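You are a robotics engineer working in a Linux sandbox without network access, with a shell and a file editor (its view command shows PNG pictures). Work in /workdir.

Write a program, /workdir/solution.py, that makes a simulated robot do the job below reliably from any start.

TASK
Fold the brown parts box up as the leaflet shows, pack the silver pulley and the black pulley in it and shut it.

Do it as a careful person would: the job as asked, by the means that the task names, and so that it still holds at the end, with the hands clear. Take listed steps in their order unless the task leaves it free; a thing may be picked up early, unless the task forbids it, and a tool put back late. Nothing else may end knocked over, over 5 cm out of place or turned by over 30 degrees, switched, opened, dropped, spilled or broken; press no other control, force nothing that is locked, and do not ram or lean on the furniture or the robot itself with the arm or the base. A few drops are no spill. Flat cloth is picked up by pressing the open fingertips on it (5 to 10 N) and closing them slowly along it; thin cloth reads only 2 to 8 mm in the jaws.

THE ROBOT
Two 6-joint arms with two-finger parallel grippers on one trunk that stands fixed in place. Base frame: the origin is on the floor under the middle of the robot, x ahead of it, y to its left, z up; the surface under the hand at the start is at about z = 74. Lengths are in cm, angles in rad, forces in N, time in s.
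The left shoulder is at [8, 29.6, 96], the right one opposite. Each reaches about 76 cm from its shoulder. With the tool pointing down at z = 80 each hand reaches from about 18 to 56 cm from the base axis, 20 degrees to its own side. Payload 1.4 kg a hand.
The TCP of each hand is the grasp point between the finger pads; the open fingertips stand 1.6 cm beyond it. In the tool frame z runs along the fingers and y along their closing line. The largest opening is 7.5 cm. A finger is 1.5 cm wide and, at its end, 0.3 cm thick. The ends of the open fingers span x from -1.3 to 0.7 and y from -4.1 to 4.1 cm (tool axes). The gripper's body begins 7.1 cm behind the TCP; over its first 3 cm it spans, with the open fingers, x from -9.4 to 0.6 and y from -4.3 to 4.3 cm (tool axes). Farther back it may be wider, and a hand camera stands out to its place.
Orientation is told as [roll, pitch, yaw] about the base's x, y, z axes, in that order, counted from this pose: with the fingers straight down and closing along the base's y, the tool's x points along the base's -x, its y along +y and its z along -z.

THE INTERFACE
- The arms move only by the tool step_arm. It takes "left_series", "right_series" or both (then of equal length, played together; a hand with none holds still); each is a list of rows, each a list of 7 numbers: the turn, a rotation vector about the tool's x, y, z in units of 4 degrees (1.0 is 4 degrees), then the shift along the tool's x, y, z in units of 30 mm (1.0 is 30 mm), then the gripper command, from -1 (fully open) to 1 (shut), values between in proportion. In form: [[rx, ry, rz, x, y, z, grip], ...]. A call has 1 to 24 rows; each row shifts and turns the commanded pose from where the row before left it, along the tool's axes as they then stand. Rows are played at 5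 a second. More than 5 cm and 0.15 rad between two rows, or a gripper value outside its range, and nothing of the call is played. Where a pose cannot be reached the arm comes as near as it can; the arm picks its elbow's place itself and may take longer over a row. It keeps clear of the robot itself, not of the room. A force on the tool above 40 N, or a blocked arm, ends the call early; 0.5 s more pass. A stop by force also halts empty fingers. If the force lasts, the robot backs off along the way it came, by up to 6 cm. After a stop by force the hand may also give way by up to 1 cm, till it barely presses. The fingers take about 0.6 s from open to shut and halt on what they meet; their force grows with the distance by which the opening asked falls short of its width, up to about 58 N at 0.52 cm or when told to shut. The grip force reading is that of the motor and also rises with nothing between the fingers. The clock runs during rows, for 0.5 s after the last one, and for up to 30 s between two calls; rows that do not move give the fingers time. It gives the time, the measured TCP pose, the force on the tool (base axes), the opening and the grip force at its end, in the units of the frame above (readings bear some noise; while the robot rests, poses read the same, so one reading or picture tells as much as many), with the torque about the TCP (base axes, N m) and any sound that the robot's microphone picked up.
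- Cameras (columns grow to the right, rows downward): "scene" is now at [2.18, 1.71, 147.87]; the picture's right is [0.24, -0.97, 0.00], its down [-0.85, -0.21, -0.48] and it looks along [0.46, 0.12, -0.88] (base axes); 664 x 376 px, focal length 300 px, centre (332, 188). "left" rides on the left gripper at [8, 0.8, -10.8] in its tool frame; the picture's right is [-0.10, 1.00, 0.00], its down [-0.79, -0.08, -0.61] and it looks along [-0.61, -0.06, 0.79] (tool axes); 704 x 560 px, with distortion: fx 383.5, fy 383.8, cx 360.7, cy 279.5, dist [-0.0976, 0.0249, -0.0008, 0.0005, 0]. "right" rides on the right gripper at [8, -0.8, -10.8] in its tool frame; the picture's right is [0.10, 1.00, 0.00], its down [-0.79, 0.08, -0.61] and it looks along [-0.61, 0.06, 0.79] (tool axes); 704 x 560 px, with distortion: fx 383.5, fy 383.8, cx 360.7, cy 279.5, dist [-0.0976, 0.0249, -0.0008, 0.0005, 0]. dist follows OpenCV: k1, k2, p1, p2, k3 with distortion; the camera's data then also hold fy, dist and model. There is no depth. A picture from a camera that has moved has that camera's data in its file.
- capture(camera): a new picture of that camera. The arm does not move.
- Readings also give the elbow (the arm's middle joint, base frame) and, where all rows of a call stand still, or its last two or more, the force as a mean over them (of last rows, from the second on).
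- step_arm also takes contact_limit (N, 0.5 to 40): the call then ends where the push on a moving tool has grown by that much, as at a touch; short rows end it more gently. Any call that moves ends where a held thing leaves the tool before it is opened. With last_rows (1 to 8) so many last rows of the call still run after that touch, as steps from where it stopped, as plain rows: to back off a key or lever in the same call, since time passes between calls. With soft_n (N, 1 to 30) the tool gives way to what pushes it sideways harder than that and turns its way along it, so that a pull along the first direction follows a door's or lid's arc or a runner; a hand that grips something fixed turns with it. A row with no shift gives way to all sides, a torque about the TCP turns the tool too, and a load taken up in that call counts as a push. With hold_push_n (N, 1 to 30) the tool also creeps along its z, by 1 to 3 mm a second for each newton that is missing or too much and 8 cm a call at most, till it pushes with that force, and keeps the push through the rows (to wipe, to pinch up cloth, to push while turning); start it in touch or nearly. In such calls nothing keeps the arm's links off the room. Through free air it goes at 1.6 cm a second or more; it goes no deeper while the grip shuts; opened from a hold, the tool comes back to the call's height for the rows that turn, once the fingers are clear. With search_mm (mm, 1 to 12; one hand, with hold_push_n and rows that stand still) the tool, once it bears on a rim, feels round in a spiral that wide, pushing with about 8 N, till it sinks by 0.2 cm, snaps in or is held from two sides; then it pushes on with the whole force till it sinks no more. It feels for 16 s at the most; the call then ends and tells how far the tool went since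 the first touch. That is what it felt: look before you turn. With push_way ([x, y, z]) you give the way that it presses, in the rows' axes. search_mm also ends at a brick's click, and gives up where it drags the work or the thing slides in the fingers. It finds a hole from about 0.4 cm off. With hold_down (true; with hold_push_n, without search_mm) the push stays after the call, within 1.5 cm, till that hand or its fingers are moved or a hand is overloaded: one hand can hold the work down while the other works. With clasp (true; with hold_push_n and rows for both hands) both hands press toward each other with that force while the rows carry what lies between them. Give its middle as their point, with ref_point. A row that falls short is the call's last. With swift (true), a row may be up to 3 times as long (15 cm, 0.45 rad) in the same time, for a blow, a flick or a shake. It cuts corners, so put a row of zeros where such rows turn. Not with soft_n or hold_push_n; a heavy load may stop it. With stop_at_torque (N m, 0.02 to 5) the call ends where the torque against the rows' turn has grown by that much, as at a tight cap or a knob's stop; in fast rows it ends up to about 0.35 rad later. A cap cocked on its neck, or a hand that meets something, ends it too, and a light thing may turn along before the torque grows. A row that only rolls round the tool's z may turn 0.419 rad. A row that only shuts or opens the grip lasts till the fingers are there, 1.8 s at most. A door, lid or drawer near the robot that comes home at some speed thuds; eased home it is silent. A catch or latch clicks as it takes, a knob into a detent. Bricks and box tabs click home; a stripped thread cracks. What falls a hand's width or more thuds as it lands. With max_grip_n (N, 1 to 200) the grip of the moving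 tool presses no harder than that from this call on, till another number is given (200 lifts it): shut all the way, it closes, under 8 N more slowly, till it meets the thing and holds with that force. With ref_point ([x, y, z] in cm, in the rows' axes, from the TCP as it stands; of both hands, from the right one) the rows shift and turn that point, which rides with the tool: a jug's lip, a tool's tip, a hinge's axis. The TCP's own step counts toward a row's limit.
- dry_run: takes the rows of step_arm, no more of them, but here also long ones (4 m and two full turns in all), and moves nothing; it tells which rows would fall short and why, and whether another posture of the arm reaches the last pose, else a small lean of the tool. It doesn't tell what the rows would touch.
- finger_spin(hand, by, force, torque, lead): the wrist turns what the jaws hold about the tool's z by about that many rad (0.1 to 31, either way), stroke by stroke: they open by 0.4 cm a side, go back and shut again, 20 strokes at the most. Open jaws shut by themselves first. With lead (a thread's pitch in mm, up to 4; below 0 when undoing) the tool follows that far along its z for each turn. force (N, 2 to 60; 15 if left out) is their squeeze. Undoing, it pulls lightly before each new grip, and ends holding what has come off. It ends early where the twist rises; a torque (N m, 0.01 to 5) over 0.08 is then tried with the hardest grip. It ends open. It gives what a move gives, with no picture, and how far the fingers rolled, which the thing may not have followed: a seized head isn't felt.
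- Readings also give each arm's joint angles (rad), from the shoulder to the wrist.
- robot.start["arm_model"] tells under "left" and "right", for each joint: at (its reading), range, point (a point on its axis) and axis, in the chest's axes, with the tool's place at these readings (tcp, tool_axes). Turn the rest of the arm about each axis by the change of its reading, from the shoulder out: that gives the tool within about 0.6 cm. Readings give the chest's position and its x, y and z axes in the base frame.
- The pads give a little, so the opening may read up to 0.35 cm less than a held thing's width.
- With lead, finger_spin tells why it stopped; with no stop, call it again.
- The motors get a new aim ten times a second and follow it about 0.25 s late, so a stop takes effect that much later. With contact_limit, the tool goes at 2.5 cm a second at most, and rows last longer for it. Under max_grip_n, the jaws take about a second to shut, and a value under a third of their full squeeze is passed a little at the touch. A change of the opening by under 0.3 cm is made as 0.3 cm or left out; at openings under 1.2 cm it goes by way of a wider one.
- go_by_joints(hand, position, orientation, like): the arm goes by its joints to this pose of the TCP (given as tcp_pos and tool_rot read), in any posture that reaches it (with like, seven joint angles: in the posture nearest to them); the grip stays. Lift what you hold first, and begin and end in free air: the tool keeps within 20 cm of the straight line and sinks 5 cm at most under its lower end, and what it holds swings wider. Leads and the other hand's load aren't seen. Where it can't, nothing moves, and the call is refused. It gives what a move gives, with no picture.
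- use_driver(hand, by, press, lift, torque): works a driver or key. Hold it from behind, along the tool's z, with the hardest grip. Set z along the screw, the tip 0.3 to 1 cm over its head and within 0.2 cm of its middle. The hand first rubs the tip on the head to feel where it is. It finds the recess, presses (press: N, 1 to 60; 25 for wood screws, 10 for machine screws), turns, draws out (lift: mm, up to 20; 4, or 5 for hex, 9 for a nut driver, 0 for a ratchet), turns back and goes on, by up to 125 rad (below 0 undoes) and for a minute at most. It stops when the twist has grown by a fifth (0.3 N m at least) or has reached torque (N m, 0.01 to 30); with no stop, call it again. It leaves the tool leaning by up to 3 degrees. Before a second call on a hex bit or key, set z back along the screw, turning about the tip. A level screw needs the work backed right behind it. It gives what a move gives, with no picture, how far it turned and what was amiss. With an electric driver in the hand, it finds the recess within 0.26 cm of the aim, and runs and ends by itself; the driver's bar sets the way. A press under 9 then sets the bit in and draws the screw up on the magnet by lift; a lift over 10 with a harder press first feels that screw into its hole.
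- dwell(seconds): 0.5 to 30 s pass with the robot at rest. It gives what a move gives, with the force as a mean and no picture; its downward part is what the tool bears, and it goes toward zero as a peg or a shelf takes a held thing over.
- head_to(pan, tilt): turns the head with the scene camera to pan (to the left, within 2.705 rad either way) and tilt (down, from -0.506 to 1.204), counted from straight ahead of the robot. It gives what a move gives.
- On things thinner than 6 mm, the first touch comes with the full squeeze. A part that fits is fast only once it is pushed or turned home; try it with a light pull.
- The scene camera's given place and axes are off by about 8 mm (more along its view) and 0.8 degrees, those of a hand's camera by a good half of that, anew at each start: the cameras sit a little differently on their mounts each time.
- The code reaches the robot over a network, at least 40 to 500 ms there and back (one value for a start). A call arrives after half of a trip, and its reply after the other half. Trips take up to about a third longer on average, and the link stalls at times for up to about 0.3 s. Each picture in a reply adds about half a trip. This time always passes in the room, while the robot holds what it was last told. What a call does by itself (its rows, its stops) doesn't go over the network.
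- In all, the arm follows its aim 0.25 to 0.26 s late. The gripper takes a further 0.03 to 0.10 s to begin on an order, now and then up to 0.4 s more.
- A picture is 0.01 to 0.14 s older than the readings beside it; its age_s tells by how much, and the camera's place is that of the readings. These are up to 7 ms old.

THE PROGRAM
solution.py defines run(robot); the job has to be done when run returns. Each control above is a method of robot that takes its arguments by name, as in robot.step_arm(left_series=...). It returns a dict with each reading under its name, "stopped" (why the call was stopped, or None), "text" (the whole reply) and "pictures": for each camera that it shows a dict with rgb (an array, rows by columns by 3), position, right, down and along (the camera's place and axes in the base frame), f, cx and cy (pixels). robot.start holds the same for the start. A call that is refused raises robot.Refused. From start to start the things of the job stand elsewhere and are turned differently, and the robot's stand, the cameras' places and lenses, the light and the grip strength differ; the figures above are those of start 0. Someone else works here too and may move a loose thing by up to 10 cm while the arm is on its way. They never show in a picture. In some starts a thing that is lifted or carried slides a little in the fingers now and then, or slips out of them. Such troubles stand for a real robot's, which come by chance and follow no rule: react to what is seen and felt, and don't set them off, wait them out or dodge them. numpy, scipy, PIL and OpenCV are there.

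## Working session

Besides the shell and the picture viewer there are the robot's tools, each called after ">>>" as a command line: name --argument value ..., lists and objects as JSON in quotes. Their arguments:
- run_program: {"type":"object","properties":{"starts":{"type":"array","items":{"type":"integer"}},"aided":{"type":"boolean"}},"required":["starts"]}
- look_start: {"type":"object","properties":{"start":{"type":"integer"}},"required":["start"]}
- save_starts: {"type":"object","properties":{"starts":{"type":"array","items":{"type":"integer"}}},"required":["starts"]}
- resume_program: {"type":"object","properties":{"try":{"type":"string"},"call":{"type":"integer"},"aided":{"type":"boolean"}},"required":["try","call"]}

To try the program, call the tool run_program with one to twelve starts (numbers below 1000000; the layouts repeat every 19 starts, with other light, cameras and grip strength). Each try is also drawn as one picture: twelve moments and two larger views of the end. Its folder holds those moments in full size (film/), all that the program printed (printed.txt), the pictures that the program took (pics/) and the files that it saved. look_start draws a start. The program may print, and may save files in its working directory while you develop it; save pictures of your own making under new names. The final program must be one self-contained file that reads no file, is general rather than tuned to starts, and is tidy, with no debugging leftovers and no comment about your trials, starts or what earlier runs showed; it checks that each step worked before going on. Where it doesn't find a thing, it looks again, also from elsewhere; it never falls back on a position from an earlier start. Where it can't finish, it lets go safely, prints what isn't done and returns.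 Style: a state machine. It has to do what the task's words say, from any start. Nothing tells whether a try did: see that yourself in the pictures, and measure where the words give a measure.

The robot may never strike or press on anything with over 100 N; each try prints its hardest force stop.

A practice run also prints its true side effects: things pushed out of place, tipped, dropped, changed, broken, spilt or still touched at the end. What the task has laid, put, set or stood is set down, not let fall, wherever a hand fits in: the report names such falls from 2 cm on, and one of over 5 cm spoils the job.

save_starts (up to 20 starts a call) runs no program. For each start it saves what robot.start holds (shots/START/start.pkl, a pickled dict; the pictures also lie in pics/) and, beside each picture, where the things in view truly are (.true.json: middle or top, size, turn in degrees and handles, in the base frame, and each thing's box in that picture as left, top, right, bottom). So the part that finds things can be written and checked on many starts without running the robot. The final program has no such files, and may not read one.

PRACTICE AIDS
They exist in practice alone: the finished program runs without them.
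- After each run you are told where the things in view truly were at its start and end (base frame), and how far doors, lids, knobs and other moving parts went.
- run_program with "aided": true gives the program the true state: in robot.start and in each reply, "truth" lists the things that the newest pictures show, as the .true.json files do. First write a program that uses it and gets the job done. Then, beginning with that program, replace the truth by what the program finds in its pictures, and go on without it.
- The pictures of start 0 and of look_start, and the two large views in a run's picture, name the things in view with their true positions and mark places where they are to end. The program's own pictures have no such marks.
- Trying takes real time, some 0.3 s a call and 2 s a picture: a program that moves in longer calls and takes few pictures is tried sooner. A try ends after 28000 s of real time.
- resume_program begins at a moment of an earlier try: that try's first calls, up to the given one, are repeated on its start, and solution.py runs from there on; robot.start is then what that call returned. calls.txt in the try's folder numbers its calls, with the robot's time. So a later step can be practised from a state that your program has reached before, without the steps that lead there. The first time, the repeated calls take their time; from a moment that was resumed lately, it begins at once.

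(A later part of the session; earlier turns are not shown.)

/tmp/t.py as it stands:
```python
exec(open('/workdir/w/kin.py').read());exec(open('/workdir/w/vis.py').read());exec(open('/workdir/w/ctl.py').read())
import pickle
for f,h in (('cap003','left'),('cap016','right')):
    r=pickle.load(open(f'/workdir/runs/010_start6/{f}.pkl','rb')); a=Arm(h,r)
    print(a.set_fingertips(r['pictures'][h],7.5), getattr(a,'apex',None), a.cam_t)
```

```bash
cd /workdir; cat s/c_rig.py s/e_ways.py
```

```text
# ---------------------------------------------------------------- moving the arms

OPEN = 7.5
MOST_GIVE = vec(0.16, 0.16, 0.16, 0.2, 0.2, 0.2)      # how far beyond its place a joint may be aimed, in rad
# tip: the middle between the fingertips; push: their force in N; at: where that acts, from the tip
Way = namedtuple('Way', 'tip R width push rows at', defaults=(None, NONE, 1, NONE))


class Setback(Exception):
    """A step did not go as planned."""


class Arm:
    """One arm: what it was told, what it reads and how its readings differ from the truth."""

    def __init__(self, hand, reply):
        self.hand = hand
        along, right = unit([-8, -0.8 * SIGN[hand], 10.43]), unit([-0.1 * SIGN[hand], 1, 0])
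        self.mount = Frame(np.stack([right, np.cross(along, right), along], 1), vec(8, 0.8 * SIGN[hand], -10.8))
        self.eye, self.apexes = self.mount, []
        self.offset, self.shift = np.zeros(6), np.zeros(3)
        self.read(reply)
        self.width = self.opening
        self.stand_still()

    def read(self, reply):
        R = Rotation.from_euler('xyz', reply[self.hand + '_tool_rot']).as_matrix() @ DOWN
        self.reading = vec(*reply[self.hand + '_tcp_pos']), R
        self.q, _, self.spheres = inverse(self.hand, *self.reading)
        self.opening, self.squeeze, self.force = reply[self.hand + '_width'], reply[self.hand + '_gripper_force'], vec(*reply[self.hand + '_ft_force'])

    def stand_still(self):
        self.aim, self.goal, self.push, self.trim, self.in_step = self.reading, self.actual(), NONE, NONE, False

    def actual(self, q=None):
        """Fingertips and tool axes at these joint readings."""
        tcp, R, _ = forward(self.hand, (self.q if q is None else q) + self.offset)
        return tcp + R @ TIP + self.shift, R

    def posture(self, tip, R):
        """Joint readings, margin and spheres of the arm with its fingertips there."""
        q, margin, spheres = inverse(self.hand, tip - self.shift - R @ TIP, R)
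        q = q - self.offset
        return q, np.minimum(margin, np.minimum(q - LOWEST, HIGHEST - q).min(-1)), spheres

    def give(self, q, push, at):
        """How far the soft joints yield under a push."""
        return forward(self.hand, q)[2].T @ np.r_[push, np.cross(at, push)] / 100 / STIFFNESS

    def command(self, tip, R, push, at):
        """The pose to ask for, so that the joints exert the push."""
        q = self.posture(tip + self.trim, R)[0]
        give = self.give(q, push, at)
        return forward(self.hand, np.clip(q + give / max(1, np.abs(give / MOST_GIVE).max()), LOWEST + 0.02, HIGHEST - 0.02))[:2]

    def lag(self):
        """By how much the big joints stand off their aim, beyond what the force on the tool explains."""
        return np.abs(inverse(self.hand, *self.aim)[0] - self.q + self.give(self.q, self.force, NONE))[:3].max()

    def camera(self):
        tip, R = self.actual()
        return Frame(R @ self.eye.R, tip + R @ (self.eye.p - TIP))

    def forget(self, everything):
        if everything:
            self.offset, self.shift, self.eye = np.zeros(6), NONE, self.mount
            self.stand_still()

    def find_fingertips(self, view):
        """Note where the middle between the open fingertips lies in the camera's own frame."""
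        half, camera = self.opening / 2 + 0.1, view.camera
        seen = [finger_apex(view.rgb, view.project(camera.out(self.mount.into(APEX + Y * side * half)))) for side in (-1, 1)]
        if all(pixel is not None for pixel in seen):
            rays = view.rays(seen) @ camera.R
            depths = np.linalg.lstsq(self.mount.R @ rays.T * [-1, 1], 2 * half * Y, rcond=None)[0]
            self.apexes.append(depths @ rays / 2)

    def calibrate(self, sightings):
        """Fit the errors of the joints and of the camera's mount to (joint readings, true frame of the camera)."""
        apex = np.median(self.apexes or [self.mount.into(APEX)], 0)

        def misfit(v):
            parts = [v / vec(0.05, 0.015, 0.015, 0.04, 0.04, 0.03, 3, 3, 3, 0.008, 0.008, 0.008)]
            for q, camera in sightings:
                tcp, R, _ = forward(self.hand, q + v[:6])
                parts += [(camera.out(apex) - tcp - R @ APEX - v[6:9]) / 0.08, rotvec(camera.R @ (R @ turn(v[9:]) @ self.mount.R).T) / 0.003]
            return np.concatenate(parts)
        fit, goal = least_squares(misfit, np.zeros(12), loss='soft_l1', f_scale=2), self.posture(*self.goal)[0]
        self.offset, self.shift, R = fit.x[:6], fit.x[6:9], turn(fit.x[9:]) @ self.mount.R
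        self.eye, self.goal = Frame(R, APEX - R @ apex), self.actual(goal)
        return np.median(np.linalg.norm(fit.fun[12:].reshape(-1, 6), axis=1))


class Rig:
    """Both arms, moved by fingertip poses."""

    def __init__(self, robot):
        self.robot = robot
        self.arms = {hand: Arm(hand, robot.start) for hand in SIGN}
        self.bench, self.clicks = None, 0

    def call(self, name, **arguments):
        try:
            reply = getattr(self.robot, name)(**arguments)
        except self.robot.Refused as refusal:
            raise Setback(f'{name} was refused: {refusal}')
        self.clicks += reply['text'].count('click')
        for arm in self.arms.values():
            if arm.hand + '_tcp_pos' in reply:
                arm.read(reply)
        return reply

    def wait(self, seconds): self.call('dwell', seconds=seconds)

    def room(self, hand, tip, R):
        """How comfortably an arm takes a pose (below 0: not at all), and its spheres."""
        _, margin, spheres = self.arms[hand].posture(tip, R)
        # A pose under the table stands for a hand that presses on it.
        held_up = spheres + self.arms[hand].shift + Z * np.maximum(TABLE - tip[..., None, 2:], 0)
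        gap = np.minimum(gap_to_body(spheres), (held_up[..., 2] - RADII - TABLE + 1)[..., BULK].min(-1))
        if self.bench:
            gap = np.minimum(gap, (self.bench.gap(held_up) - RADII).min(-1))
        return np.minimum(margin, gap / 10), spheres

    def move(self, ways, frame=BASE, pace=3.0, **options):
        """Take the fingertips of one or both hands through their ways, given in that frame."""
        tracks = {}
        for hand, path in ways.items():
            arm, tracks[hand] = self.arms[hand], []
            for way in path:
                (tip0, R0), tip, R, push = arm.goal, frame.out(way.tip), frame.R @ way.R, frame.R @ way.push
                spin, width = rotvec(R0.T @ R), arm.width if way.width is None else way.width
                n = math.ceil(max(np.linalg.norm(tip - tip0) / pace, np.linalg.norm(spin) / (0.04 * pace),
                                  np.linalg.norm(push - arm.push) / 3, way.rows) - 1e-6)
                for t in np.arange(1, n + 1) / n:
                    pose = arm.command(tip0 + t * (tip - tip0), R0 @ turn(t * spin), arm.push + t * (push - arm.push), frame.R @ way.at)
                    tracks[hand].append((*pose, arm.width + t * (width - arm.width)))
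                arm.goal, arm.push, arm.width = (tip, R), push, width
        self.play(tracks, **options)

    def play(self, tracks, **options):
        """Send lists of commanded poses and openings as rows."""
        count = max(map(len, tracks.values()))
        queue = [{hand: track[min(i, len(track) - 1)] for hand, track in tracks.items()} for i in range(count)]
        while queue:
            series, sources = {hand: [] for hand in queue[0]}, []
            for i, targets in enumerate(queue):
                while len(sources) < 24 and (not sources or sources[-1] != (i, True)):
                    sources.append((i, all([self.add_row(series[hand], self.arms[hand], *targets[hand]) for hand in series])))
            reply = self.call('step_arm', **{hand + '_series': rows for hand, rows in series.items()}, **options)
            if 'left the tool' in reply['text']:
                # A panel has sprung from between the fingers, which makes both arms forget what they were told.
                row = int(reply['text'].split('stopped in row ')[1].split()[0]) if 'stopped in row ' in reply['text'] else len(sources)
                targets, *queue = queue[sources[row - 1][0]:]
                for hand, arm in self.arms.items():
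                    if hand in targets or arm.push.any():
                        self.tell(hand, *targets.get(hand, arm.aim)[:2])
                    else:
                        arm.stand_still()
            elif reply['stopped'] or 'short by' in reply['text'] or 'out of reach' in reply['text']:
                for arm in self.arms.values():
                    arm.stand_still()
                raise Setback(f'the move was cut short ({reply["stopped"] or "out of reach"})')
            else:
                queue = queue[sources[-1][0] + sources[-1][1]:]
                for hand, arm in self.arms.items():
                    if arm.push.any() and arm.lag() > 0.07:
                        self.tell(hand, *arm.aim)

    @staticmethod
    def add_row(rows, arm, tcp, R, width):
        """Append the longest row toward a pose and tell whether it gets there."""
        shift, spin = arm.aim[1].T @ (tcp - arm.aim[0]), rotvec(arm.aim[1].T @ R)
        share = 1 / max(1, np.linalg.norm(shift) / 4.5, np.linalg.norm(spin) / 0.14)
        grip = np.clip(1 - 2 * width / OPEN, -1, 1)
        rows.append([float(v) for v in (*spin * share / math.radians(4), *shift * share / 3, grip)])
        arm.aim = arm.aim[0] + arm.aim[1] @ shift * share, arm.aim[1] @ turn(spin * share)
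        return share == 1

    def tell(self, hand, tcp, R):
        """Give an arm its pose outright, so that the pose which the next rows count from is known."""
        self.call('go_by_joints', hand=hand, position=tcp.tolist(), orientation=Rotation.from_matrix(R @ DOWN).as_euler('xyz').tolist())
        self.arms[hand].aim, self.arms[hand].in_step = (tcp, R), True

    def get_in_step(self, hand):
        arm = self.arms[hand]
        q = np.clip(arm.q - vec(0, 0.06, 0, 0, 0, 0), LOWEST + 0.08, HIGHEST - 0.08)
        self.tell(hand, *forward(hand, q)[:2])
        arm.goal, arm.push = arm.actual(q), NONE

    def route(self, hand, start, end, height):
        """Joint readings from one posture to another, arched up to that height over the table."""
        arm = self.arms[hand]
        (tip0, _), (tip1, _) = arm.actual(start), arm.actual(end)
        length = np.linalg.norm(tip1 - tip0) + 10 * np.abs(end - start)[3:].max()
        n, route = max(2, math.ceil(max(length / 2.6, np.abs(end - start).max() / 0.09))), []
        for t in np.arange(1, n + 1) / n:
            q = start + t * (end - start)
            tip = arm.actual(q)[0]
            least = min(max(TABLE + height, min(tip0[2], tip1[2])), tip0[2] + 1.5 * t * length, tip1[2] + 1.5 * (1 - t) * length)
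            q[1] -= max(0, least - tip[2]) / np.linalg.norm((tip - shoulder(hand))[:2])
            route.append(np.clip(q, LOWEST + 0.02, HIGHEST - 0.02))
        return route

    def resting(self, hand): return vec(-0.45, -0.1, 1.75, 1.25, math.pi / 2, 0)

    def travel(self, hand, tip, R, width=None, frame=BASE, height=10):
        """Go through free air to a pose, by way of the resting posture where the direct way is tight."""
        self.travel_to_posture(hand, self.arms[hand].posture(frame.out(tip), frame.R @ R)[0], width, height)

    def travel_to_posture(self, hand, end, width=None, height=10):
        arm, other = self.arms[hand], self.arms[OTHER[hand]]
        if not arm.in_step:
            self.get_in_step(hand)
        start, rest = arm.posture(*arm.goal)[0], self.resting(hand)
        beside = inverse(other.hand, *other.aim)[2]

        def ease(route):
            room, spheres = self.room(hand, *map(np.array, zip(*map(arm.actual, route))))
            return min(room.min(), rooms_between(spheres, beside[None])[0], 0.1) - 0.0002 * len(route)

        def backed_off(q):
            tip, R = arm.actual(q)
            return [arm.posture(tip + offset, R)[0] for offset in (vec(0, 10 * SIGN[hand], 2), vec(-6, 8 * SIGN[hand], 2), vec(7, 8 * SIGN[hand], 2), 6 * Z)]
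        route = self.route(hand, start, end, height)
        if ease(route) < 0.08:
            tucked = [np.r_[q[0], rest[1:4], q[4:]] for q in (start, end)]
            vias = [[q] for q in backed_off(start) + backed_off(end)] + [tucked, [tucked[0], rest, tucked[1]]]
            route = max([route] + [sum((self.route(hand, a, b, height) for a, b in zip([start] + via, via + [end])), []) for via in vias], key=ease)
        arm.width = arm.width if width is None else width
        arm.goal, arm.push, arm.trim = arm.actual(end), NONE, NONE
        self.play({hand: [(*forward(hand, q)[:2], arm.width) for q in route]})

    def park(self, hand, height=10):
        arm = self.arms[hand]
        if np.abs(arm.q - self.resting(hand)).max() > 0.1:
            self.travel_to_posture(hand, self.resting(hand), max(arm.width, 1.5), height)

    def retreat(self, hand):
        """Draw a hand back from what it touches, by the way that leaves the most room."""
        arm, other = self.arms[hand], self.arms[OTHER[hand]]
        tip, R = arm.actual()

        def ease(back):
            room, spheres = self.room(hand, tip + np.outer((0.3, 0.6, 1), back), np.array([R] * 3))
            return min(room.min(), rooms_between(spheres, other.spheres[None])[0], 0.06) + 0.002 * (back[2] - back @ R[:, 2]) - 0.002 * np.linalg.norm(back)
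        back = max([7 * unit(way + 0.6 * aside) for way in (Z, -R[:, 2]) for aside in (NONE, X, -X, Y, -Y)], key=ease)
        arm.trim, width = NONE, min(OPEN, arm.opening + 1.5 * (arm.opening > 0.2))
        self.move({hand: [Way(tip, R, width, rows=5), Way(tip + back, R, rows=6)]}, max_grip_n=200)

    def rest(self):
        """Park both arms, the outer one first."""
        for hand in sorted(SIGN, key=lambda hand: -SIGN[hand] * self.arms[hand].reading[0][1]):
            self.park(hand)
# ---------------------------------------------------------------- the job

ROLL = 36           # how far a hand leans over a panel that it folds, in degrees
COMFORT = 0.13      # least joint margin of a planned pose, in rad
LEAST_ROOM = 0.04
GRIP_HEIGHT = 0.6   # of the fingertips over the underside of a pulley
BRIDGE = 0.66       # width of the wall top
HANDOVER = 153      # the lid's swing at which one hand takes it over from the other
SEATS = [(-3.7, 1.2, CARD), (3.1, -1.0, CARD)]      # of the pulleys in the box
FLAT = dict.fromkeys(NAMES[1:], 0.0)
PATIENCE = 5        # setbacks in one state


class Pinch:
    """One finger stands on the card `inset` inside a crease; the other takes the panel beyond it by its edge."""

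    def __init__(self, fold, hand, along, flip, pitch):
        self.fold, self.hand, self.out = fold, hand, vec(*fold.outward, 0)
        self.axis = np.cross(self.out, Z)
        self.point = vec(*fold.point, CARD) + along * self.axis
        self.R = tool(math.degrees(math.atan2(self.out[1], self.out[0])) - 90 + 180 * flip, pitch)
        self.inset, self.level = 3.0, 0.0

    def way(self, roll, width, press=0.0, rows=1, jaws=None, lift=0.0):
        Q = about(self.axis, roll)
        tip = self.point - self.inset * self.out + Q @ (self.out * width / 2 + Z * tip_drop(self.R, 0)) + Z * lift
        return Way(tip, Q @ self.R, width if jaws is None else jaws, press * (0.3 * sind(roll) * self.out - Z), rows,
                   Q @ self.out * -width / 2 * (roll > 0))

    def standing(self, roll, width, press=0.0, draw=0.0, rows=1, jaws=None, lift=0.0):
        """All the load on the inner finger; the roll counts from the level at which the outer one meets the edge."""
        way = self.way(roll, width, 0, rows, jaws, lift)
        return way._replace(R=about(self.axis, self.level) @ way.R, push=-Z * press - self.out * draw, at=-self.out * width / 2)

    def keys(self): return [self.way(0, 6, lift=7), self.way(-6, 6, lift=-2), self.way(ROLL + 4, 4, lift=-4), self.way(0, 6), self.way(ROLL, 4)]

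    def edge(self, angle, short=0.0):
        """How far out from the crease and how high over the card the panel's outer face is, that short of its edge."""
        along = self.fold.length - short
        return along * cosd(angle) + CARD / 2 * sind(angle), along * sind(angle) - CARD / 2 * (1 + cosd(angle))

    def bearing(self, angle, short, roll, width, push, rows):
        """The outer fingertip alone on the panel, that short of its edge."""
        Q, (out, up) = about(self.axis, roll), self.edge(angle, short)
        return Way(self.point + self.out * out + Z * up + Q @ (Z * tip_drop(self.R, 0) - self.out * width / 2), Q @ self.R, width, push, rows)

    def fingertip_short(self):
        """How far short of the edge of a panel that leans over the outer fingertip gets."""
        return max(0.9, self.fold.length - CARD - self.inset * sind(ROLL))

    def holding(self, roll, width, height):
        """The angle of a panel whose edge is held that high on the outer finger; this also tells the true inset."""
        angle = math.degrees(math.asin(min(1, (width * sind(roll) + height * cosd(roll) + CARD) / self.fold.length)))
        self.inset = np.clip(width * cosd(roll) - height * sind(roll) - self.edge(angle)[0], 0.9, self.inset)
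        return angle

    def course(self, now, height, angle):
        """Rolls and openings that take the panel over to an angle. Its edge keeps its place on the finger for as long as friction holds it."""
        short, angles = self.fingertip_short(), np.linspace(now + 5, angle, 16)
        free = min([at for at in angles if at - self.touching(at, height)[0] > 48] + [100])
        steps = [self.touching(at, np.interp(at, (free, 120), (height, short))) if at < 120 else self.touching(at, 0, short) for at in angles]
        return np.minimum(steps, (ROLL, OPEN))

    def touching(self, angle, height, short=0.0):
        """Roll and opening at which that point of the panel lies that high on the outer finger."""
        out, up = self.edge(angle, short)
        span = math.hypot(self.inset + out, up)
        return math.degrees(math.atan2(up, self.inset + out) - math.asin(min(1, height / span))), math.sqrt(max(span ** 2 - height ** 2, 0))


# slack: how far along the crease a pinch may sit; load: the force that bears on the panel when it is bent right over
Fold = namedtuple('Fold', 'point outward length slack load', defaults=(0,))
FOLDS = {'right side': Fold((9.15, 0), (1, 0), 3.92, 4, 23), 'left side': Fold((-9.15, 0), (-1, 0), 3.92, 4, 23),
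         'inner wall': Fold((0, -12.73), (0, -1), 3.74, 2.2), 'front wall': Fold((0, -8.16), (0, -1), 3.91, 3),
         'right wing': Fold((8.68, 20.8), (1, 0), 3.14, 2.5), 'left wing': Fold((-8.68, 20.8), (-1, 0), 3.14, 2.5),
         'flap': Fold((0, 27.34), (0, 1), 3.16, 3)}
EARS = {'right front ear': (1, -1), 'right back ear': (1, 1), 'left back ear': (-1, 1), 'left front ear': (-1, -1)}


FOOT = vec(0, -8.16, CARD / 2)      # the front wall's crease


def heading(angle): return vec(0, -cosd(angle), sind(angle))
def ridge(wall, top): return FOOT + 3.91 * heading(wall) + BRIDGE * heading(wall + top)


class Clamp:
    """One finger behind the front wall, the other over the hem that it carries."""
    HEIGHT = 2.5

    def __init__(self, hand, yaw, pitch, x): self.hand, self.R, self.x = hand, tool(yaw, pitch), x

    def way(self, wall, lean, width, push=NONE, rows=1, back=0.0, height=HEIGHT):
        """The outer fingertip that high up on the front wall."""
        Q, outer = about(X, lean), FOOT + X * self.x + height * heading(wall) + CARD / 2 * heading(wall - 90)
        return Way(outer + Q @ vec(0, width / 2, back + tip_drop(self.R, 0) / 2), Q @ self.R, width, push, rows)

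    def before(self, back=0.0, rows=1):
        """The outer fingertip just over the mat, outside the front wall."""
        return self.way(12, 50, OPEN, rows=rows, back=back, height=5.8)

    def shut(self, lean=0, push=NONE): return self.way(90, lean, 1, push, 5, height=2.1)._replace(width=0)

    def astride(self, wall, top, hem, width, back=0.0, rows=1, push=0.0):
        """The fingers along the two faces of the inner wall."""
        Q = about(X, max(90 - wall - hem, -ROLL))
        return Way(ridge(wall, top) + X * self.x + Q @ Z * (1.1 + back + tip_drop(self.R, 0) / 2), Q @ self.R, width, Y * push, rows)

    def on_hem(self, hem, push=NONE, rows=1):
        """The front wall upright, and the hem bent by that angle."""
        inner = ridge(90, 0.42 * hem) + 2.2 * heading(90 + hem) + CARD / 2 * heading(hem)
        span, lean = inner[1] - FOOT[1] + CARD / 2, max(0, math.degrees(math.atan2(inner[2] - CARD / 2 - self.HEIGHT, inner[1] - FOOT[1] + CARD / 2)))
        Q, width = about(X, lean), span / cosd(lean)
        return Way(inner + X * self.x + Q @ vec(0, -width / 2, tip_drop(self.R, 0) / 2), Q @ self.R, width, push, rows)


def finger_corners(R, depth):
    """Corners of the shut fingers that far behind their end, from the middle of their end."""
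    return np.array([[x * (0.7 + 0.8 * depth * (x < 0)), y * (0.3 + 0.2 * depth), -depth] for x in (-1, 1) for y in (-1, 1)]) @ R.T


class Sweep:
    """Shut fingertips against the outer face of an ear. An ear that is pushed by its upper edge jams on the floor,
    so the tips lead, start low and lift it over the first part of its way."""

    def __init__(self, name, hand, R, follow):
        (self.sx, self.sy), self.hand, self.R, self.follow = EARS[name], hand, R, follow
        self.up, self.inward = self.side_axes(80)

    def side_axes(self, side): return vec(self.sx * cosd(side), 0, sind(side)), vec(-self.sx * sind(side), 0, cosd(side))

    def at_side(self, side, face, push=0.0, lift=0.0, rows=1):
        """Fingertips on the inner (1) or outer (-1) face of the ear's side wall, with the wall at that angle."""
        up, inward = self.side_axes(side)
        reach = (np.r_[finger_corners(self.R, 0), finger_corners(self.R, 1.2)] @ inward * -face).max()
        return Way(vec(self.sx * 9.15, self.sy * 5.5, CARD / 2 + lift) + up * 2.6 + inward * face * (reach + CARD / 2), self.R, 0.0, -inward * face * push, rows)

    def touch(self, angle, height):
        """Fingertips, tool axes, the ear's normal, and how much farther the fingers stand out at its upper edge than at their end."""
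        along, normal = cosd(angle) * self.sy * Y + sind(angle) * self.inward, cosd(angle) * self.inward - sind(angle) * self.sy * Y
        R = rot_z(math.radians(self.sx * self.sy * self.follow * max(angle, 0))) @ self.R
        corners = np.r_[finger_corners(R, 0), finger_corners(R, 3.9 - height)]
        reach = corners @ normal
        lever = np.average(corners @ along, weights=np.exp(4 * reach))
        tip = vec(self.sx * 9.15, self.sy * 7.82, 0) + self.up * height + along * (3.4 - lever) - normal * (reach.max() + CARD / 2)
        return tip, R, normal, reach[4:].max() - reach[:4].max()

    def way(self, angle, push=0.0, lift=0.0, rows=1, height=None):
        tip, R, normal, _ = self.touch(angle, height or np.interp(angle, (-25, 45, 105, 150), (1, 1.7, 2.1, 1.6)))
        return Way(tip + Z * lift, R, 0.0, normal * push, rows)

    def penalty(self): return sum(weight * max(0, self.touch(angle, 1.5)[3] + 0.15) for angle, weight in ((10, 0.15), (40, 0.08), (85, 0.08), (130, 0.03)))


def lid_frame(swing, crease):
    """The lid's frame when it has swung that far from the mat. Its own crease stays as it is till the back wall stands."""
    back = np.clip(swing - crease, 0, 90)
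    return Shape({**FLAT, 'back wall': back, 'lid': swing - back}).frame('lid')


class Pusher(namedtuple('Pusher', 'hand yaw slant x crease')):
    """Shut fingertips behind the box."""

    def on_lid(self, swing, off=0.0):
        R, lid = about(X, -np.interp(swing, (80, 125), (self.slant, 45))) @ tool(self.yaw), lid_frame(swing, self.crease)
        reach = (np.r_[finger_corners(R, 0), finger_corners(R, 3)] @ lid.R[:, 2]).max()
        return Way(lid.out(vec(self.x, np.interp(swing, (25, 100, HANDOVER), (24, 25, 17.5)), -CARD / 2 - reach - off)), R, 0.0)

    def on_wall(self, x, off=NONE, push=0.0, rows=1):
        R = about(X, -25) @ tool(self.yaw)
        return Way(vec(x, 8.16 + CARD / 2 - finger_corners(R, 0)[:, 1].min(), 2.4) + off, R, 0.0, -Y * push, rows)


class Guide(namedtuple('Guide', 'hand yaw pitch x')):
    """Open fingers, the rear one on the lid and the front one before the flap."""
    LEAN = 16

    def way(self, swing, ahead=0.0, lift=0.0, roll=LEAN, pull=0.0, press=0.0, rows=1):
        lid, Q, R = lid_frame(swing, 0), about(X, 180 + roll), tool(self.yaw, self.pitch)
        rear = vec(self.x, 27.5 - OPEN / cosd(self.LEAN) + ahead, -CARD / 2 - tip_drop(R, 0))
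        return Way(lid.out(rear - Q @ Y * OPEN / 2) + Z * lift, lid.R @ Q @ R, OPEN, lid.R @ vec(0, -pull, press), rows)


def grip_offset(R):
    """Where the fingertips are from the middle of the underside of a pulley that they hold."""
    return 0.9 * R[:, 2] * [1, 1, 0] + Z * (GRIP_HEIGHT + tip_drop(R, 0) / 2)


def upright_tools(leans=(0, 14, 27)):
    """Tool axes all round, upright and leaning every way, with the lean of each."""
    return [(about(rot_z(math.radians(way)) @ X, lean) @ tool(yaw), lean) for yaw in range(0, 360, 30)
            for lean in leans for way in range(0, 360 if lean else 1, 45)]
```

```bash
cd /workdir; cat s/f_base.py s/k_states.py s/x_dev.py s/t.py
```

```text
class Job:
    def __init__(self, robot):
        self.rig = Rig(robot)
        self.arms = self.rig.arms
        self.box, self.angles = None, dict(FLAT)
        self.scene, self.home, self.load, self.seats = None, None, None, []

    def angle(self, name):
        return self.angles[name] + (self.angles['wall top'] if name == 'inner wall' else 0)

    def obstacles(self):
        """Points along the raised edges of the box and round the pulleys in it."""
        return np.concatenate([Shape(self.angles).rims()] + [seat + ring(PULLEY_RADIUS, z) for seat in self.seats for z in (1, PULLEY_HEIGHT)])

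    # ---- looking

    def view(self, camera):
        picture = self.rig.call('capture', camera=camera)['pictures'][camera]
        if camera in SIGN:
            return View(picture, self.arms[camera].camera(), self.box)
        axes = Rotation.from_matrix(np.array([picture['right'], picture['down'], picture['along']]).T).as_matrix()
        return View(picture, self.scene or Frame(axes, vec(*picture['position'])), self.box)

    def sense(self, hand=None, changed=()):
        """Update the box from the scene camera and a hand's camera; changed: (crease, least angle, greatest angle)."""
        self.box = self.box.flat()
        views = [self.view(camera) for camera in ([hand] if hand else []) + ['scene']]
        unsure, fits = [name for name, _, _ in changed], []
        found = self.locate(views[-1], [self.box, search_box(views[-1], self.angles, 13, 36)], unsure)
        for first in self.placings(views[0], [self.box, found.flat()], unsure) if hand else [found]:
            views[-1].box, views[0].box, angles = found, first, self.angles
            for name, low, high in changed:
                angles = scan_angle(views, angles, name, low, high)
            angles = fit_box(views, angles, {name: 4 if abs(angle) > 2 or name in unsure else 0.5 for name, angle in angles.items()}, (6, 3, 2))
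            fits.append((support(views, angles) - 15 * (views[0].box.p[2] - TABLE) ** 2 - 3 * len(fits), angles, views[0].box, views[-1].box))
        _, self.angles, views[0].box, views[-1].box = max(fits, key=lambda fit: fit[0])
        self.box = views[0].box if hand and apart(views[0].box, found.flat()) < 1.8 else views[-1].box.flat()
        return views

    def placings(self, view, guesses, unsure):
        """The different places at which fits of the box in a view end, from some guesses."""
        places = []
        for reaches, view.box in product(((24, 12, 6, 3), (6, 3)), guesses):
            fit_box([view], self.angles, FIXED, reaches, unsure)
            places += [view.box] * all(apart(view.box, place) > 0.4 for place in places)
        return places

    def locate(self, view, guesses, unsure):
        """Fit the box in a view from each of some guesses, and keep the best fit; the first guess is preferred."""
        fits = []
        for i, view.box in enumerate(guesses):
            fit_box([view], self.angles, FIXED, (24, 12, 6, 3), unsure)
            fits.append((view.fit(self.angles, unsure) - 0.03 * i, view.box))
        view.box = max(fits, key=lambda fit: fit[0])[1]
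        return view.box

    # ---- planning

    def rate(self, options, avoid=()):
        """options: (hand, ways, penalty); avoid: points to keep clear of. Returns the room that each leaves and the spheres of its arm."""
        tips, axes, widths = (np.array([[way[k] for way in ways] for _, ways, _ in options], float) for k in range(3))
        room, spheres = np.zeros(len(options)), np.zeros((*widths.shape, len(RADII), 3))
        for hand in SIGN:
            mine = np.array([option[0] == hand for option in options])
            if mine.any():
                margins, spheres[mine] = self.rig.room(hand, self.box.out(tips[mine]), self.box.R @ axes[mine])
                room[mine] = margins.min(1)
        for i in np.nonzero((room > 0) & (len(avoid) > 0))[0]:
            room[i] = min(room[i], 0.08 + gap_to_hand(avoid, tips[i], axes[i], widths[i])[tips[i, :, 2] > 0].min() / 5)
        return room, spheres

    @staticmethod
    def worth(room, penalty): return np.where(room > LEAST_ROOM, np.minimum(room, 0.22) - 2 * np.maximum(0, COMFORT - room) - penalty, -np.inf)

    def best(self, options, avoid=()):
        worth = self.worth(self.rate(options, avoid)[0], [option[2] for option in options])
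        return worth.max(), int(np.argmax(worth))

    def best_pair(self, first, second, avoid=(), second_avoid=()):
        """The best two options, one for each hand, that keep clear of each other."""
        (room, spheres), (room2, spheres2) = self.rate(first, avoid), self.rate(second, second_avoid)
        hands2, penalty2 = np.array([option[0] for option in second]), np.array([option[2] for option in second])
        best = (-np.inf, None)
        for i in np.argsort(-self.worth(room, [option[2] for option in first]))[:150]:
            least, penalty = np.minimum(room[i], room2), first[i][2] + penalty2
            rivals = np.nonzero((hands2 != first[i][0]) & (self.worth(least, penalty) > best[0] + 0.003))[0]
            if len(rivals):
                worth = self.worth(np.minimum(least[rivals], rooms_between(spheres[i], spheres2[rivals])), penalty[rivals])
                best = max(best, (worth.max(), (i, rivals[np.argmax(worth)])), key=lambda b: b[0])
        return best

    def choose(self, plan, what, good=0.1):
        """The choice that a plan makes. Where it would be cramped, the box is first slid to a place that suits it."""
        (worth, choice), here = plan(), self.box
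        if worth < good:
            best, place = worth + 0.04, None
            for self.box in self.places(here):
                merit = plan()[0] - 0.003 * apart(self.box, here)
                if merit > best:
                    best, place = merit, self.box
                if best > good + 0.03:
                    break
            self.box = here
            self.note('relocate', what, float(worth), place and (place.p[:2], place.yaw), float(best))
            if place:
                self.slide_to(place)
                worth, choice = plan()
        if worth == -np.inf:
            raise Setback(f'the hands do not reach {what}')
        self.note('worth', what, float(worth))
        return choice

    def places(self, here):
        """Places within reach of both hands where the box fits, the nearest to home first."""
        places = [self.home]
        for y, yaw in product((2, 8, 14), (-16, -8, 0, 8, 16) if self.lid_is_flat() else (here.yaw,)):
            places += [place for x in np.arange(44, 31, -0.5) for place in [Frame.on_table(x, y, yaw)] if self.fits(place)][::6]
        return sorted(filter(self.fits, places), key=lambda place: apart(place, self.home))

    def lid_is_flat(self): return self.angles['back wall'] + self.angles['lid'] < 10

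    def fits(self, box):
        """Whether the box would lie on the mat there, clear of the other things."""
        points = box.out(Shape(self.angles).points()[::6] * [1, 1, 0])
        return self.rig.bench.on_mat(points).min() > -0.5 and self.rig.bench.gap(points).min() > 1.2

    def pick(self, options, what, avoid=(), good=0.1): return self.choose(lambda: self.best(options, avoid), what, good)

    @staticmethod
    def holds(spots):
        """Options for holding the box down with open fingers on one of the spots."""
        return [(hand, [Way(vec(*spot, CARD + tip_drop(R, OPEN)) + off, R, OPEN) for off in (-8 * R[:, 2], NONE, -3 * Z, -4 * R[:, 2])], 0.001 * abs(pitch))
                for yaw in range(0, 360, 30) for pitch in (-28, -14, 0, 12, 24) for R in [tool(yaw, pitch)] for spot in spots for hand in SIGN]

    def pick_with_holder(self, options, spots, what, avoid=(), good=0.05):
        """The best option together with a pose in which the other hand holds the box down."""
        holds, rims = self.holds(spots), Shape(self.angles).rims()
        i, j = self.choose(lambda: self.best_pair(options, holds, avoid, rims), what, good)
        return i, (holds[j][0], holds[j][1][1])

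    # ---- basic moves

    def move(self, hand, ways, **options): self.rig.move({hand: ways}, self.box, **options)

    def steer(self, hand, ways, axes=(1, 1, 1), tries=1, most=1.6, **options):
        """Move, and trim the next moves by what the fingertips have missed along these axes of the box."""
        arm = self.arms[hand]
        for _ in range(tries):
            self.move(hand, ways, **options)
            miss = (arm.goal[0] - arm.actual()[0]) @ self.box.R * axes
            trim = arm.trim + self.box.R @ miss * 0.8
            arm.trim, ways = trim / max(1, np.linalg.norm(trim) / most), [ways[-1]._replace(rows=2)]
            if np.linalg.norm(miss) < 0.15:
                break

    def approach(self, hand, way, height=10):
        self.box = self.box.flat()
        self.rig.travel(hand, way.tip, way.R, way.width, self.box, height)

    def touch_off(self, hand, way, level=0.0):
        """Feel for the surface under a way, and correct the height of the box by it."""
        tip = vec(*way.tip[:2], level + tip_drop(way.R, way.width))
        self.steer(hand, [way._replace(tip=tip + Z * 1.2, rows=5)], max_grip_n=200)
        self.move(hand, [way._replace(tip=tip, push=-Z * 6, rows=rows) for rows in (5, 2)])
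        self.box = Frame(self.box.R, self.box.p + Z * np.clip(self.box.into(self.arms[hand].actual()[0])[2] - tip[2], -1, 1))
        self.note('touch', self.box.into(self.arms[hand].actual()[0])[2] - tip[2], self.box.p[2] - TABLE)
        self.move(hand, [way._replace(tip=tip + Z * 0.5, rows=3)])

    def hold_down(self, hand, way, press):
        tip, R = way.tip, way.R
        self.approach(hand, Way(tip - R[:, 2] * 8, R, way.width))
        self.steer(hand, [Way(tip - R[:, 2] * 5, R)])
        self.move(hand, [Way(tip - R[:, 2], R), Way(tip, R, rows=3), Way(tip, R, push=-Z * press, rows=3)], max_grip_n=200)

    def let_go(self, hand):
        tip, R = self.arms[hand].goal
        self.rig.move({hand: [Way(tip, R, rows=3), Way(tip - R[:, 2], R, rows=2), Way(tip - R[:, 2] * 8, R)]})

    def slide_to(self, goal):
        for _ in range(5):
            if not self.lid_is_flat():
                goal = Frame(self.box.R, goal.p)
            before = apart(self.box, goal)
            if before < 1.2:
                break
            self.drag(goal)
            if abs(apart(self.box, goal) - before) < 0.3:
                break

    def drag(self, goal):
        """Slide the box over the mat with fingertips pressed on it: with one hand, or with both to turn it."""
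        press, rims, self.box = 11, self.obstacles(), self.box.flat()
        lid = ((0, 20), (4, 17), (-4, 17)) if self.lid_is_flat() else ()
        for share, both in ((1, True), (0.6, True), (1, False), (0.35, True), (0.7, False), (0.45, False), (0.25, False)):
            spin, shift = share * (goal.yaw - self.box.yaw), share * self.box.into(goal.p) * [1, 1, 0]
            if both and (abs(spin) < 3 or not lid):
                continue
            spin = spin if both else np.clip(spin, *np.linalg.norm(shift) * vec(-2, 2))

            def options(spots):
                return [(hand, [Way(t * shift + about(Z, t * spin) @ vec(*spot, CARD + tip_drop(R, OPEN) + dz), about(Z, t * spin) @ R, OPEN)
                                for t, dz in ((0, 0), (0, 7), (0.5, -1), (1.1, -1), (1, 7))], 0.001 * abs(pitch))
                        for yaw in range(0, 360, 30) for pitch in (-25, -12, 0, 15) for R in [tool(yaw, pitch)] for spot in spots for hand in SIGN]

            def clear(options): return [option for option, room in zip(options, self.rate([(h, keys[:2], 0) for h, keys, _ in options], rims)[0]) if room > 0.1]
            lists = [clear(options(spots)) for spots in ([((0, 0), (0, -3), (3, -2), (-3, -2)), lid] if both else [((0, 0), (0, 3), (0, -4.5), (3, 0), (-3, 0)) + lid])]
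            worth, choice = -np.inf, None
            if all(lists):
                worth, choice = self.best_pair(*lists) if both else self.best(*lists)
            if worth > 0.06:
                break
        if worth == -np.inf:
            raise Setback('the hands do not reach the box')
        plans = {options[i][0]: options[i][1] for options, i in zip(lists, np.atleast_1d(choice))}
        self.note('drag', share, both, float(worth), {h: k[0].tip for h, k in plans.items()})
        self.rig.rest()
        for hand, keys in plans.items():
            self.hold_down(hand, keys[0], press)
        ends = {hand: keys[-1].tip - Z * 7 for hand, keys in plans.items()}
        pulls = {hand: (ends[hand] - keys[0].tip) / max(2, np.linalg.norm(ends[hand] - keys[0].tip)) * 0.45 * press - Z * press for hand, keys in plans.items()}
        steps = np.linspace(0, 1, 3 + int(max(np.linalg.norm(ends[hand] - keys[0].tip) for hand, keys in plans.items()) + abs(spin) / 4))
        self.rig.move({hand: [Way(t * shift + about(Z, t * spin) @ keys[0].tip, about(Z, t * spin) @ keys[0].R, push=pulls[hand], rows=1 if t else 4) for t in steps]
                       for hand, keys in plans.items()}, self.box)
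        self.rig.move({hand: [Way(ends[hand], keys[-1].R, push=-Z * press / 2, rows=3)] for hand, keys in plans.items()}, self.box)
        for hand in plans:
            self.let_go(hand)
            self.rig.park(hand)
        self.box = Frame(self.box.R @ about(Z, 0.85 * spin), self.box.out(0.9 * shift))
        self.sense()

    # ---- the states

    def learn_hands(self):
        self.calibrate_scene()
        for hand in SIGN:
            self.calibrate(hand, 9)

    def centre(self):
        self.home = self.best_place(8)
        self.note('home', self.home.p, self.home.yaw, self.rig.bench.leaflet.p, self.rig.bench.leaflet.yaw)
        self.slide_to(self.home)
        self.calibrate_scene()
        for hand in SIGN:
            self.calibrate(hand, 4)

    def raise_sides(self):
        for name in ('right side', 'left side'):
            self.crease(name, 85, 155)

    def fold_ears(self):
        for name in EARS:
            self.repeat(lambda: self.fold_ear(name), lambda: self.angles[name] > 76, f'the {name} does not stay in')
            self.mark(name)

    def bend_hem(self):
        self.crease('inner wall', 38, 118)
        self.repeat(self.crease_top, lambda: self.angle('inner wall') > 70, 'the wall top does not stay bent')

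    def close_front(self):
        self.repeat(self.swing_front, lambda: self.angles['front wall'] > 19, 'the front wall does not stay up')
        self.mark('swung')
        self.repeat(self.lock, lambda: self.angles['front wall'] > 82, 'the front wall does not lock')

    def fold_lid_panels(self):
        self.crease('flap', 48, 105)
        for name in ('left wing', 'right wing'):
            self.crease(name, 84, 165)
            self.bend(name, 165)

    def stand_back_wall(self):
        if self.lid_is_flat():
            self.home = self.best_place(3)
            self.slide_to(self.home)
        self.repeat(self.raise_back, lambda: self.swing() > 18, 'the back wall does not stay up')

    def shut(self):
        self.repeat(self.close_lid, lambda: self.swing() > 168, 'the lid does not stay shut')

    def repeat(self, step, done, trouble):
        for _ in range(3):
            if not done():
                step()
        if not done():
            raise Setback(trouble)

    def withdraw(self):
        """Set down what is held, and draw both hands back from whatever they touch."""
        with suppress(Setback):
            if self.load:
                self.check_load()
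                tip, R = self.arms[self.load].actual()
                self.set_down(Way(self.box.into(vec(*tip[:2], TABLE + grip_offset(R)[2])), self.box.R.T @ R))
        self.load = None
        for hand in sorted(SIGN, key=lambda hand: self.arms[hand].width == OPEN):
            if self.arms[hand].actual()[0][2] < TABLE + 22:
                with suppress(Setback):
                    self.rig.retreat(hand)
        self.rig.rest()

    def take_stock(self, state, panels):
        if self.rig.bench:
            self.sense(None, LID_CREASES if state in ('raise the back wall', 'shut the lid') else [])
        for name in panels:
            self.inspect(name)

    def run(self, state='survey'):
        setbacks = 0
        while state and setbacks <= PATIENCE:
            step, panels, after = STATES[state]
            try:
                if setbacks:
                    self.withdraw()
                    self.take_stock(state, panels)
                step(self)
                state, setbacks = after, 0
                self.mark(f'> {state}')
            except Setback as setback:
                print(f'{state}: {setback}')
                setbacks += 1
                self.mark('setback')
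        with suppress(Setback):
            self.withdraw()
        print('not done: ' + ', '.join(list(STATES)[list(STATES).index(state):]) if state else 'the pulleys are packed and the box is shut')


SIDES = ['left side', 'right side']
LID_CREASES = [('back wall', 0, 95), ('lid', -10, 95)]
LID_PANELS = ['flap', 'left wing', 'right wing']
# name: what is done, the panels that are looked at anew after a setback, the next state
STATES = {
    'survey': (Job.survey, [], 'learn the hands'),
    'learn the hands': (Job.learn_hands, [], 'clear the pulleys away'),
    'clear the pulleys away': (Job.clear_away, [], 'centre the blank'),
    'centre the blank': (Job.centre, [], 'raise the sides'),
    'raise the sides': (Job.raise_sides, SIDES, 'fold the ears'),
    'fold the ears': (Job.fold_ears, SIDES, 'bend the hem'),
    'bend the hem': (Job.bend_hem, ['inner wall'], 'close the front'),
    'close the front': (Job.close_front, ['front wall'], 'fold the flap and wings'),
    'fold the flap and wings': (Job.fold_lid_panels, LID_PANELS, 'raise the back wall'),
    'raise the back wall': (Job.stand_back_wall, [], 'pack the pulleys'),
    'pack the pulleys': (Job.pack, [], 'shut the lid'),
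    'shut the lid': (Job.shut, [], None),
}
import pickle, glob, copy
np.set_printoptions(precision=2,suppress=True,linewidth=200)
SHORT={'left side':'LS','right side':'RS','left front ear':'LFE','right front ear':'RFE','left back ear':'LBE','right back ear':'RBE','front wall':'FW','wall top':'WT','inner wall':'IW','back wall':'BW','lid':'LID','left wing':'LW','right wing':'RW','flap':'FL'}
QUIET=[]
_print=print
def print(*a,**k):
    if OFFLINE: _print(*a,**k)
    else:
        with open('log.txt','a') as f: _print(*a,file=f,**k)
OFFLINE='OFFLINE' in globals()
STD=('clock','left_','right_','chest','head pan','left joints','right joints','stops so far')
def notes(r): return ' | '.join(l for l in r['text'].split('\n') if not l.startswith(STD))
def true_state(r):
    A={}; box=None; P={}
    for t in r.get('truth') or []:
        n=t['name']; m=n[16:].replace('lid ','') if n[16:]!='lid' else 'lid'
        if n=='brown parts box': box=(*t['centre'],t['yaw'],t['tilt'])
        elif m in SHORT: A[m]=t['now']
        elif 'pulley' in n: P[n.split()[0]]=t['centre']
    return box,A,P
def true_frame(r):
    T={t['name']:t for t in r['truth']}; a=[];b=[]
    for n,k,v in (('','centre',(0,0)),(' left side','pivot',(-9.15,0)),(' right side','pivot',(9.15,0)),(' front wall','pivot',(0,-8.16)),(' back wall','pivot',(0,8.16))):
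        n='brown parts box'+n
        if n in T: a.append(complex(*v)); b.append(complex(*T[n][k][:2]))
    if len(a)<2: return None
    a=np.array(a);b=np.array(b); z=np.sum((b-b.mean())*np.conj(a-a.mean())); z/=abs(z); c=b.mean()-z*a.mean()
    return Frame.on_table(c.real,c.imag,math.degrees(np.angle(z)))
def true_text(r):
    box,A,P=true_state(r)
    return ' '.join(f'{SHORT[k]}={A[k]:.0f}' for k in SHORT if k in A and abs(A[k])>1.5 and SHORT[k] not in QUIET)+' B'+str(box).replace(' ','')
class DevJob(Job):
    verbose=False; snap=False; limit=1600
    def __init__(s,robot,run=None,k=0):
        super().__init__(robot); s.k=k; s.r=robot.start; s.states={}; call=s.rig.call
        def logged(name,**kw):
            try: r=call(name,**kw)
            finally: s.k+=1
            s.r={**s.r,**r}
            if name!='capture' and notes(r) and name!='go_by_joints': print('   NOTE',s.k,notes(r)[:250],*[(a.q,inverse(h,*a.aim)[0],a.push) for h,a in s.arms.items() if h+'_series' in kw and ('reach' in r['text'] or 'blocked' in r['text'])])
            if name=='step_arm':
                for h in SIGN:
                    F=np.array(r[h+'_ft_force'])
                    if s.arms[h].lag()>0.045: print('   LAG',s.k,h,'%.3f'%s.arms[h].lag(),F.round(0),s.arms[h].push.round(0))
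                    if np.linalg.norm(F)>34: print('   force',s.k,h,F.round(0),s.arms[h].push.round(0))
            if s.k>s.limit: raise SystemExit('too many calls')
            if s.verbose and name=="step_arm": s.show(*[h for h in SIGN if h+"_series" in kw and s.box.into(s.arms[h].goal[0])[2]<5.9 and not (s.arms[h].width==OPEN and s.verbose==2)])
            if s.snap and name=="step_arm":
                for h in SIGN:
                    if h+"_series" in kw and s.box.into(s.arms[h].goal[0])[2]<2.5:
                        k=s.k; cv2.imwrite(f'snap_{k:04d}.png',logged('capture',camera=h)['pictures'][h]['rgb'][...,::-1])
            return r
        s.rig.call=logged
        if run: s.restore(run,k)
    def show(s,*hands):
        for h in hands:
            a=s.arms[h]; tip,R=a.actual()
            print(' ',s.k,h[0],'to',s.box.into(a.goal[0]),'err',(tip-a.goal[0])@s.box.R,(np.degrees(rotvec(R@a.goal[1].T))@s.box.R).round(1),'w%.1f/%.1f g%.1f'%(a.opening,a.width,a.squeeze),'F',(np.array(s.r[h+'_ft_force'])@s.box.R).round(0),true_text(s.r).replace(',74.2','').replace(',74.1',''))
    def mark(s,label=''):
        s.states[s.k]=copy.deepcopy(plain(({h:dict(a.__dict__) for h,a in s.arms.items()},{k:v for k,v in s.__dict__.items() if k not in('rig','arms','r','states','k','verbose','raw','tA','tB')},s.rig.bench)))
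        pickle.dump(s.states,open('states2.pkl','wb')); print('MARK',s.k,label,'t=%.0f'%s.r['clock'],true_text(s.r))
    def restore(s,run,k):
        A,D,s.rig.bench=unplain(pickle.load(open(glob.glob(f'/workdir/runs/{run}*/states2.pkl')[0],'rb')))[k]; s.__dict__.update(D)
        if s.home is not None and not isinstance(s.home,Frame): s.home=Frame.on_table(*s.home)
        for h in A: s.arms[h].__dict__.update({'trim':NONE,**A[h]})
    def note(s,*a): print(s.k,*[round(float(v),2) if isinstance(v,float) else v for v in a],true_text(s.r) if a[0]=='held' else '')
    trust=False
    def view(s,camera):
        v=super().view(camera); s.raw.append(dict(cam=camera,pic=dict(s.r['pictures'][camera]),eye=v.camera)); s.tA.update(true_state(s.r)[1]); s.tB=true_frame(s.r) or s.tB
        return v
    raw=[]; tA={}; tB=None
    def sense(s,hand=None,changed=()):
        s.raw=[]; s.tA={}; before=(s.box,dict(s.angles))
        try: views=super().sense(hand,changed)
        finally: pickle.dump(plain(dict(raw=s.raw,before=before,changed=changed,box=s.tB,angles=s.tA)),open(f'sense_{s.k:03d}.pkl','wb'))
        bad={k:(s.angles[k],v) for k,v in s.tA.items() if abs(s.angles[k]-v)>3.5 and k not in('wall top','inner wall')}
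        if 'wall top' in s.tA and 'inner wall' in s.tA and abs(s.angle('inner wall')-s.tA['wall top']-s.tA['inner wall'])>4: bad.update({k:(s.angles[k],s.tA[k]) for k in('wall top','inner wall')})
        sh=Shape(s.angles); ag=[v.agreement(sh)[0] for v in views]
        bad={k:v for k,v in bad.items() if abs(v[0]-v[1])>(5 if k in [c[0] for c in changed] else 12)}
        if bad or changed or s.verbose or ag[0].mean()<0.25: print('  see',s.k,hand,(s.tB.into(s.box.p) if s.tB else None),' '.join('%d/%.2f'%(len(a),a.mean()) for a in ag if len(a)),*[f'{SHORT[n]}={s.angles[n]:.0f}' for n,_,_ in changed],*[f'BAD {SHORT[k]} {a:.0f} true {b:.0f}' for k,(a,b) in bad.items()])
        if s.trust:
            if 'wall top' in s.tA and 'inner wall' in s.tA and abs(s.angles['wall top']-s.tA['wall top'])>7: s.angles.update({k:s.tA[k] for k in('wall top','inner wall')}); bad.pop('wall top',0); bad.pop('inner wall',0)
            for k,(a,b) in bad.items():
                if abs(a-b)>7: s.angles[k]=b
        return views
    def drag(s,goal):
        super().drag(goal); s.mark('dragged')
    def truth(s):
        s.rig.call('capture',camera='scene'); s.box=true_frame(s.r) or s.box; s.angles.update(true_state(s.r)[1])
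    def calibrate(s,hand,height):
        super().calibrate(hand,height); s.note('  true box',s.tB and s.tB.into(s.box.p),s.tB and s.box.yaw-s.tB.yaw)
    def set_scene(s):
        s.scene=None; s.truth(); v=s.view('scene'); v.play=vec(.015,.015,.06,1.5,1.5,1); fit_box([v],s.angles,dict.fromkeys(s.angles,0.01),(24,12,6,3,2))
        s.scene=Frame(s.box.R@v.box.R.T@v.camera.R,s.box.out(v.box.into(v.camera.p)))
def plain(o):
    if isinstance(o,Bench): return ('@nt','mkbench',[plain(o.__dict__)])
    if isinstance(o,tuple) and hasattr(o,'_fields'): return ('@nt',type(o).__name__,[plain(v) for v in o])
    if isinstance(o,dict): return {k:plain(v) for k,v in o.items()}
    if isinstance(o,(list,tuple)): return type(o)(plain(v) for v in o)
    return o
def unplain(o):
    if isinstance(o,tuple) and len(o)==3 and isinstance(o[0],str) and o[0]=='@nt': return globals()[o[1]](*[unplain(v) for v in o[2]])
    if isinstance(o,dict): return {k:unplain(v) for k,v in o.items()}
    if isinstance(o,(list,tuple)): return type(o)(unplain(v) for v in o)
    return o
def mkbench(d):
    b=Bench.__new__(Bench); b.__dict__.update(d); return b


PATIENCE=3
def run(robot):
    j=DevJob(robot,'176_start24',164); j.trust=True
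    for n in ('right side','right wing','inner wall','left side','left wing'):
        try: j.bite(n); j.mark(n)
        except Setback as e:
            print('FAIL',n,e); j.withdraw(); j.sense()
```

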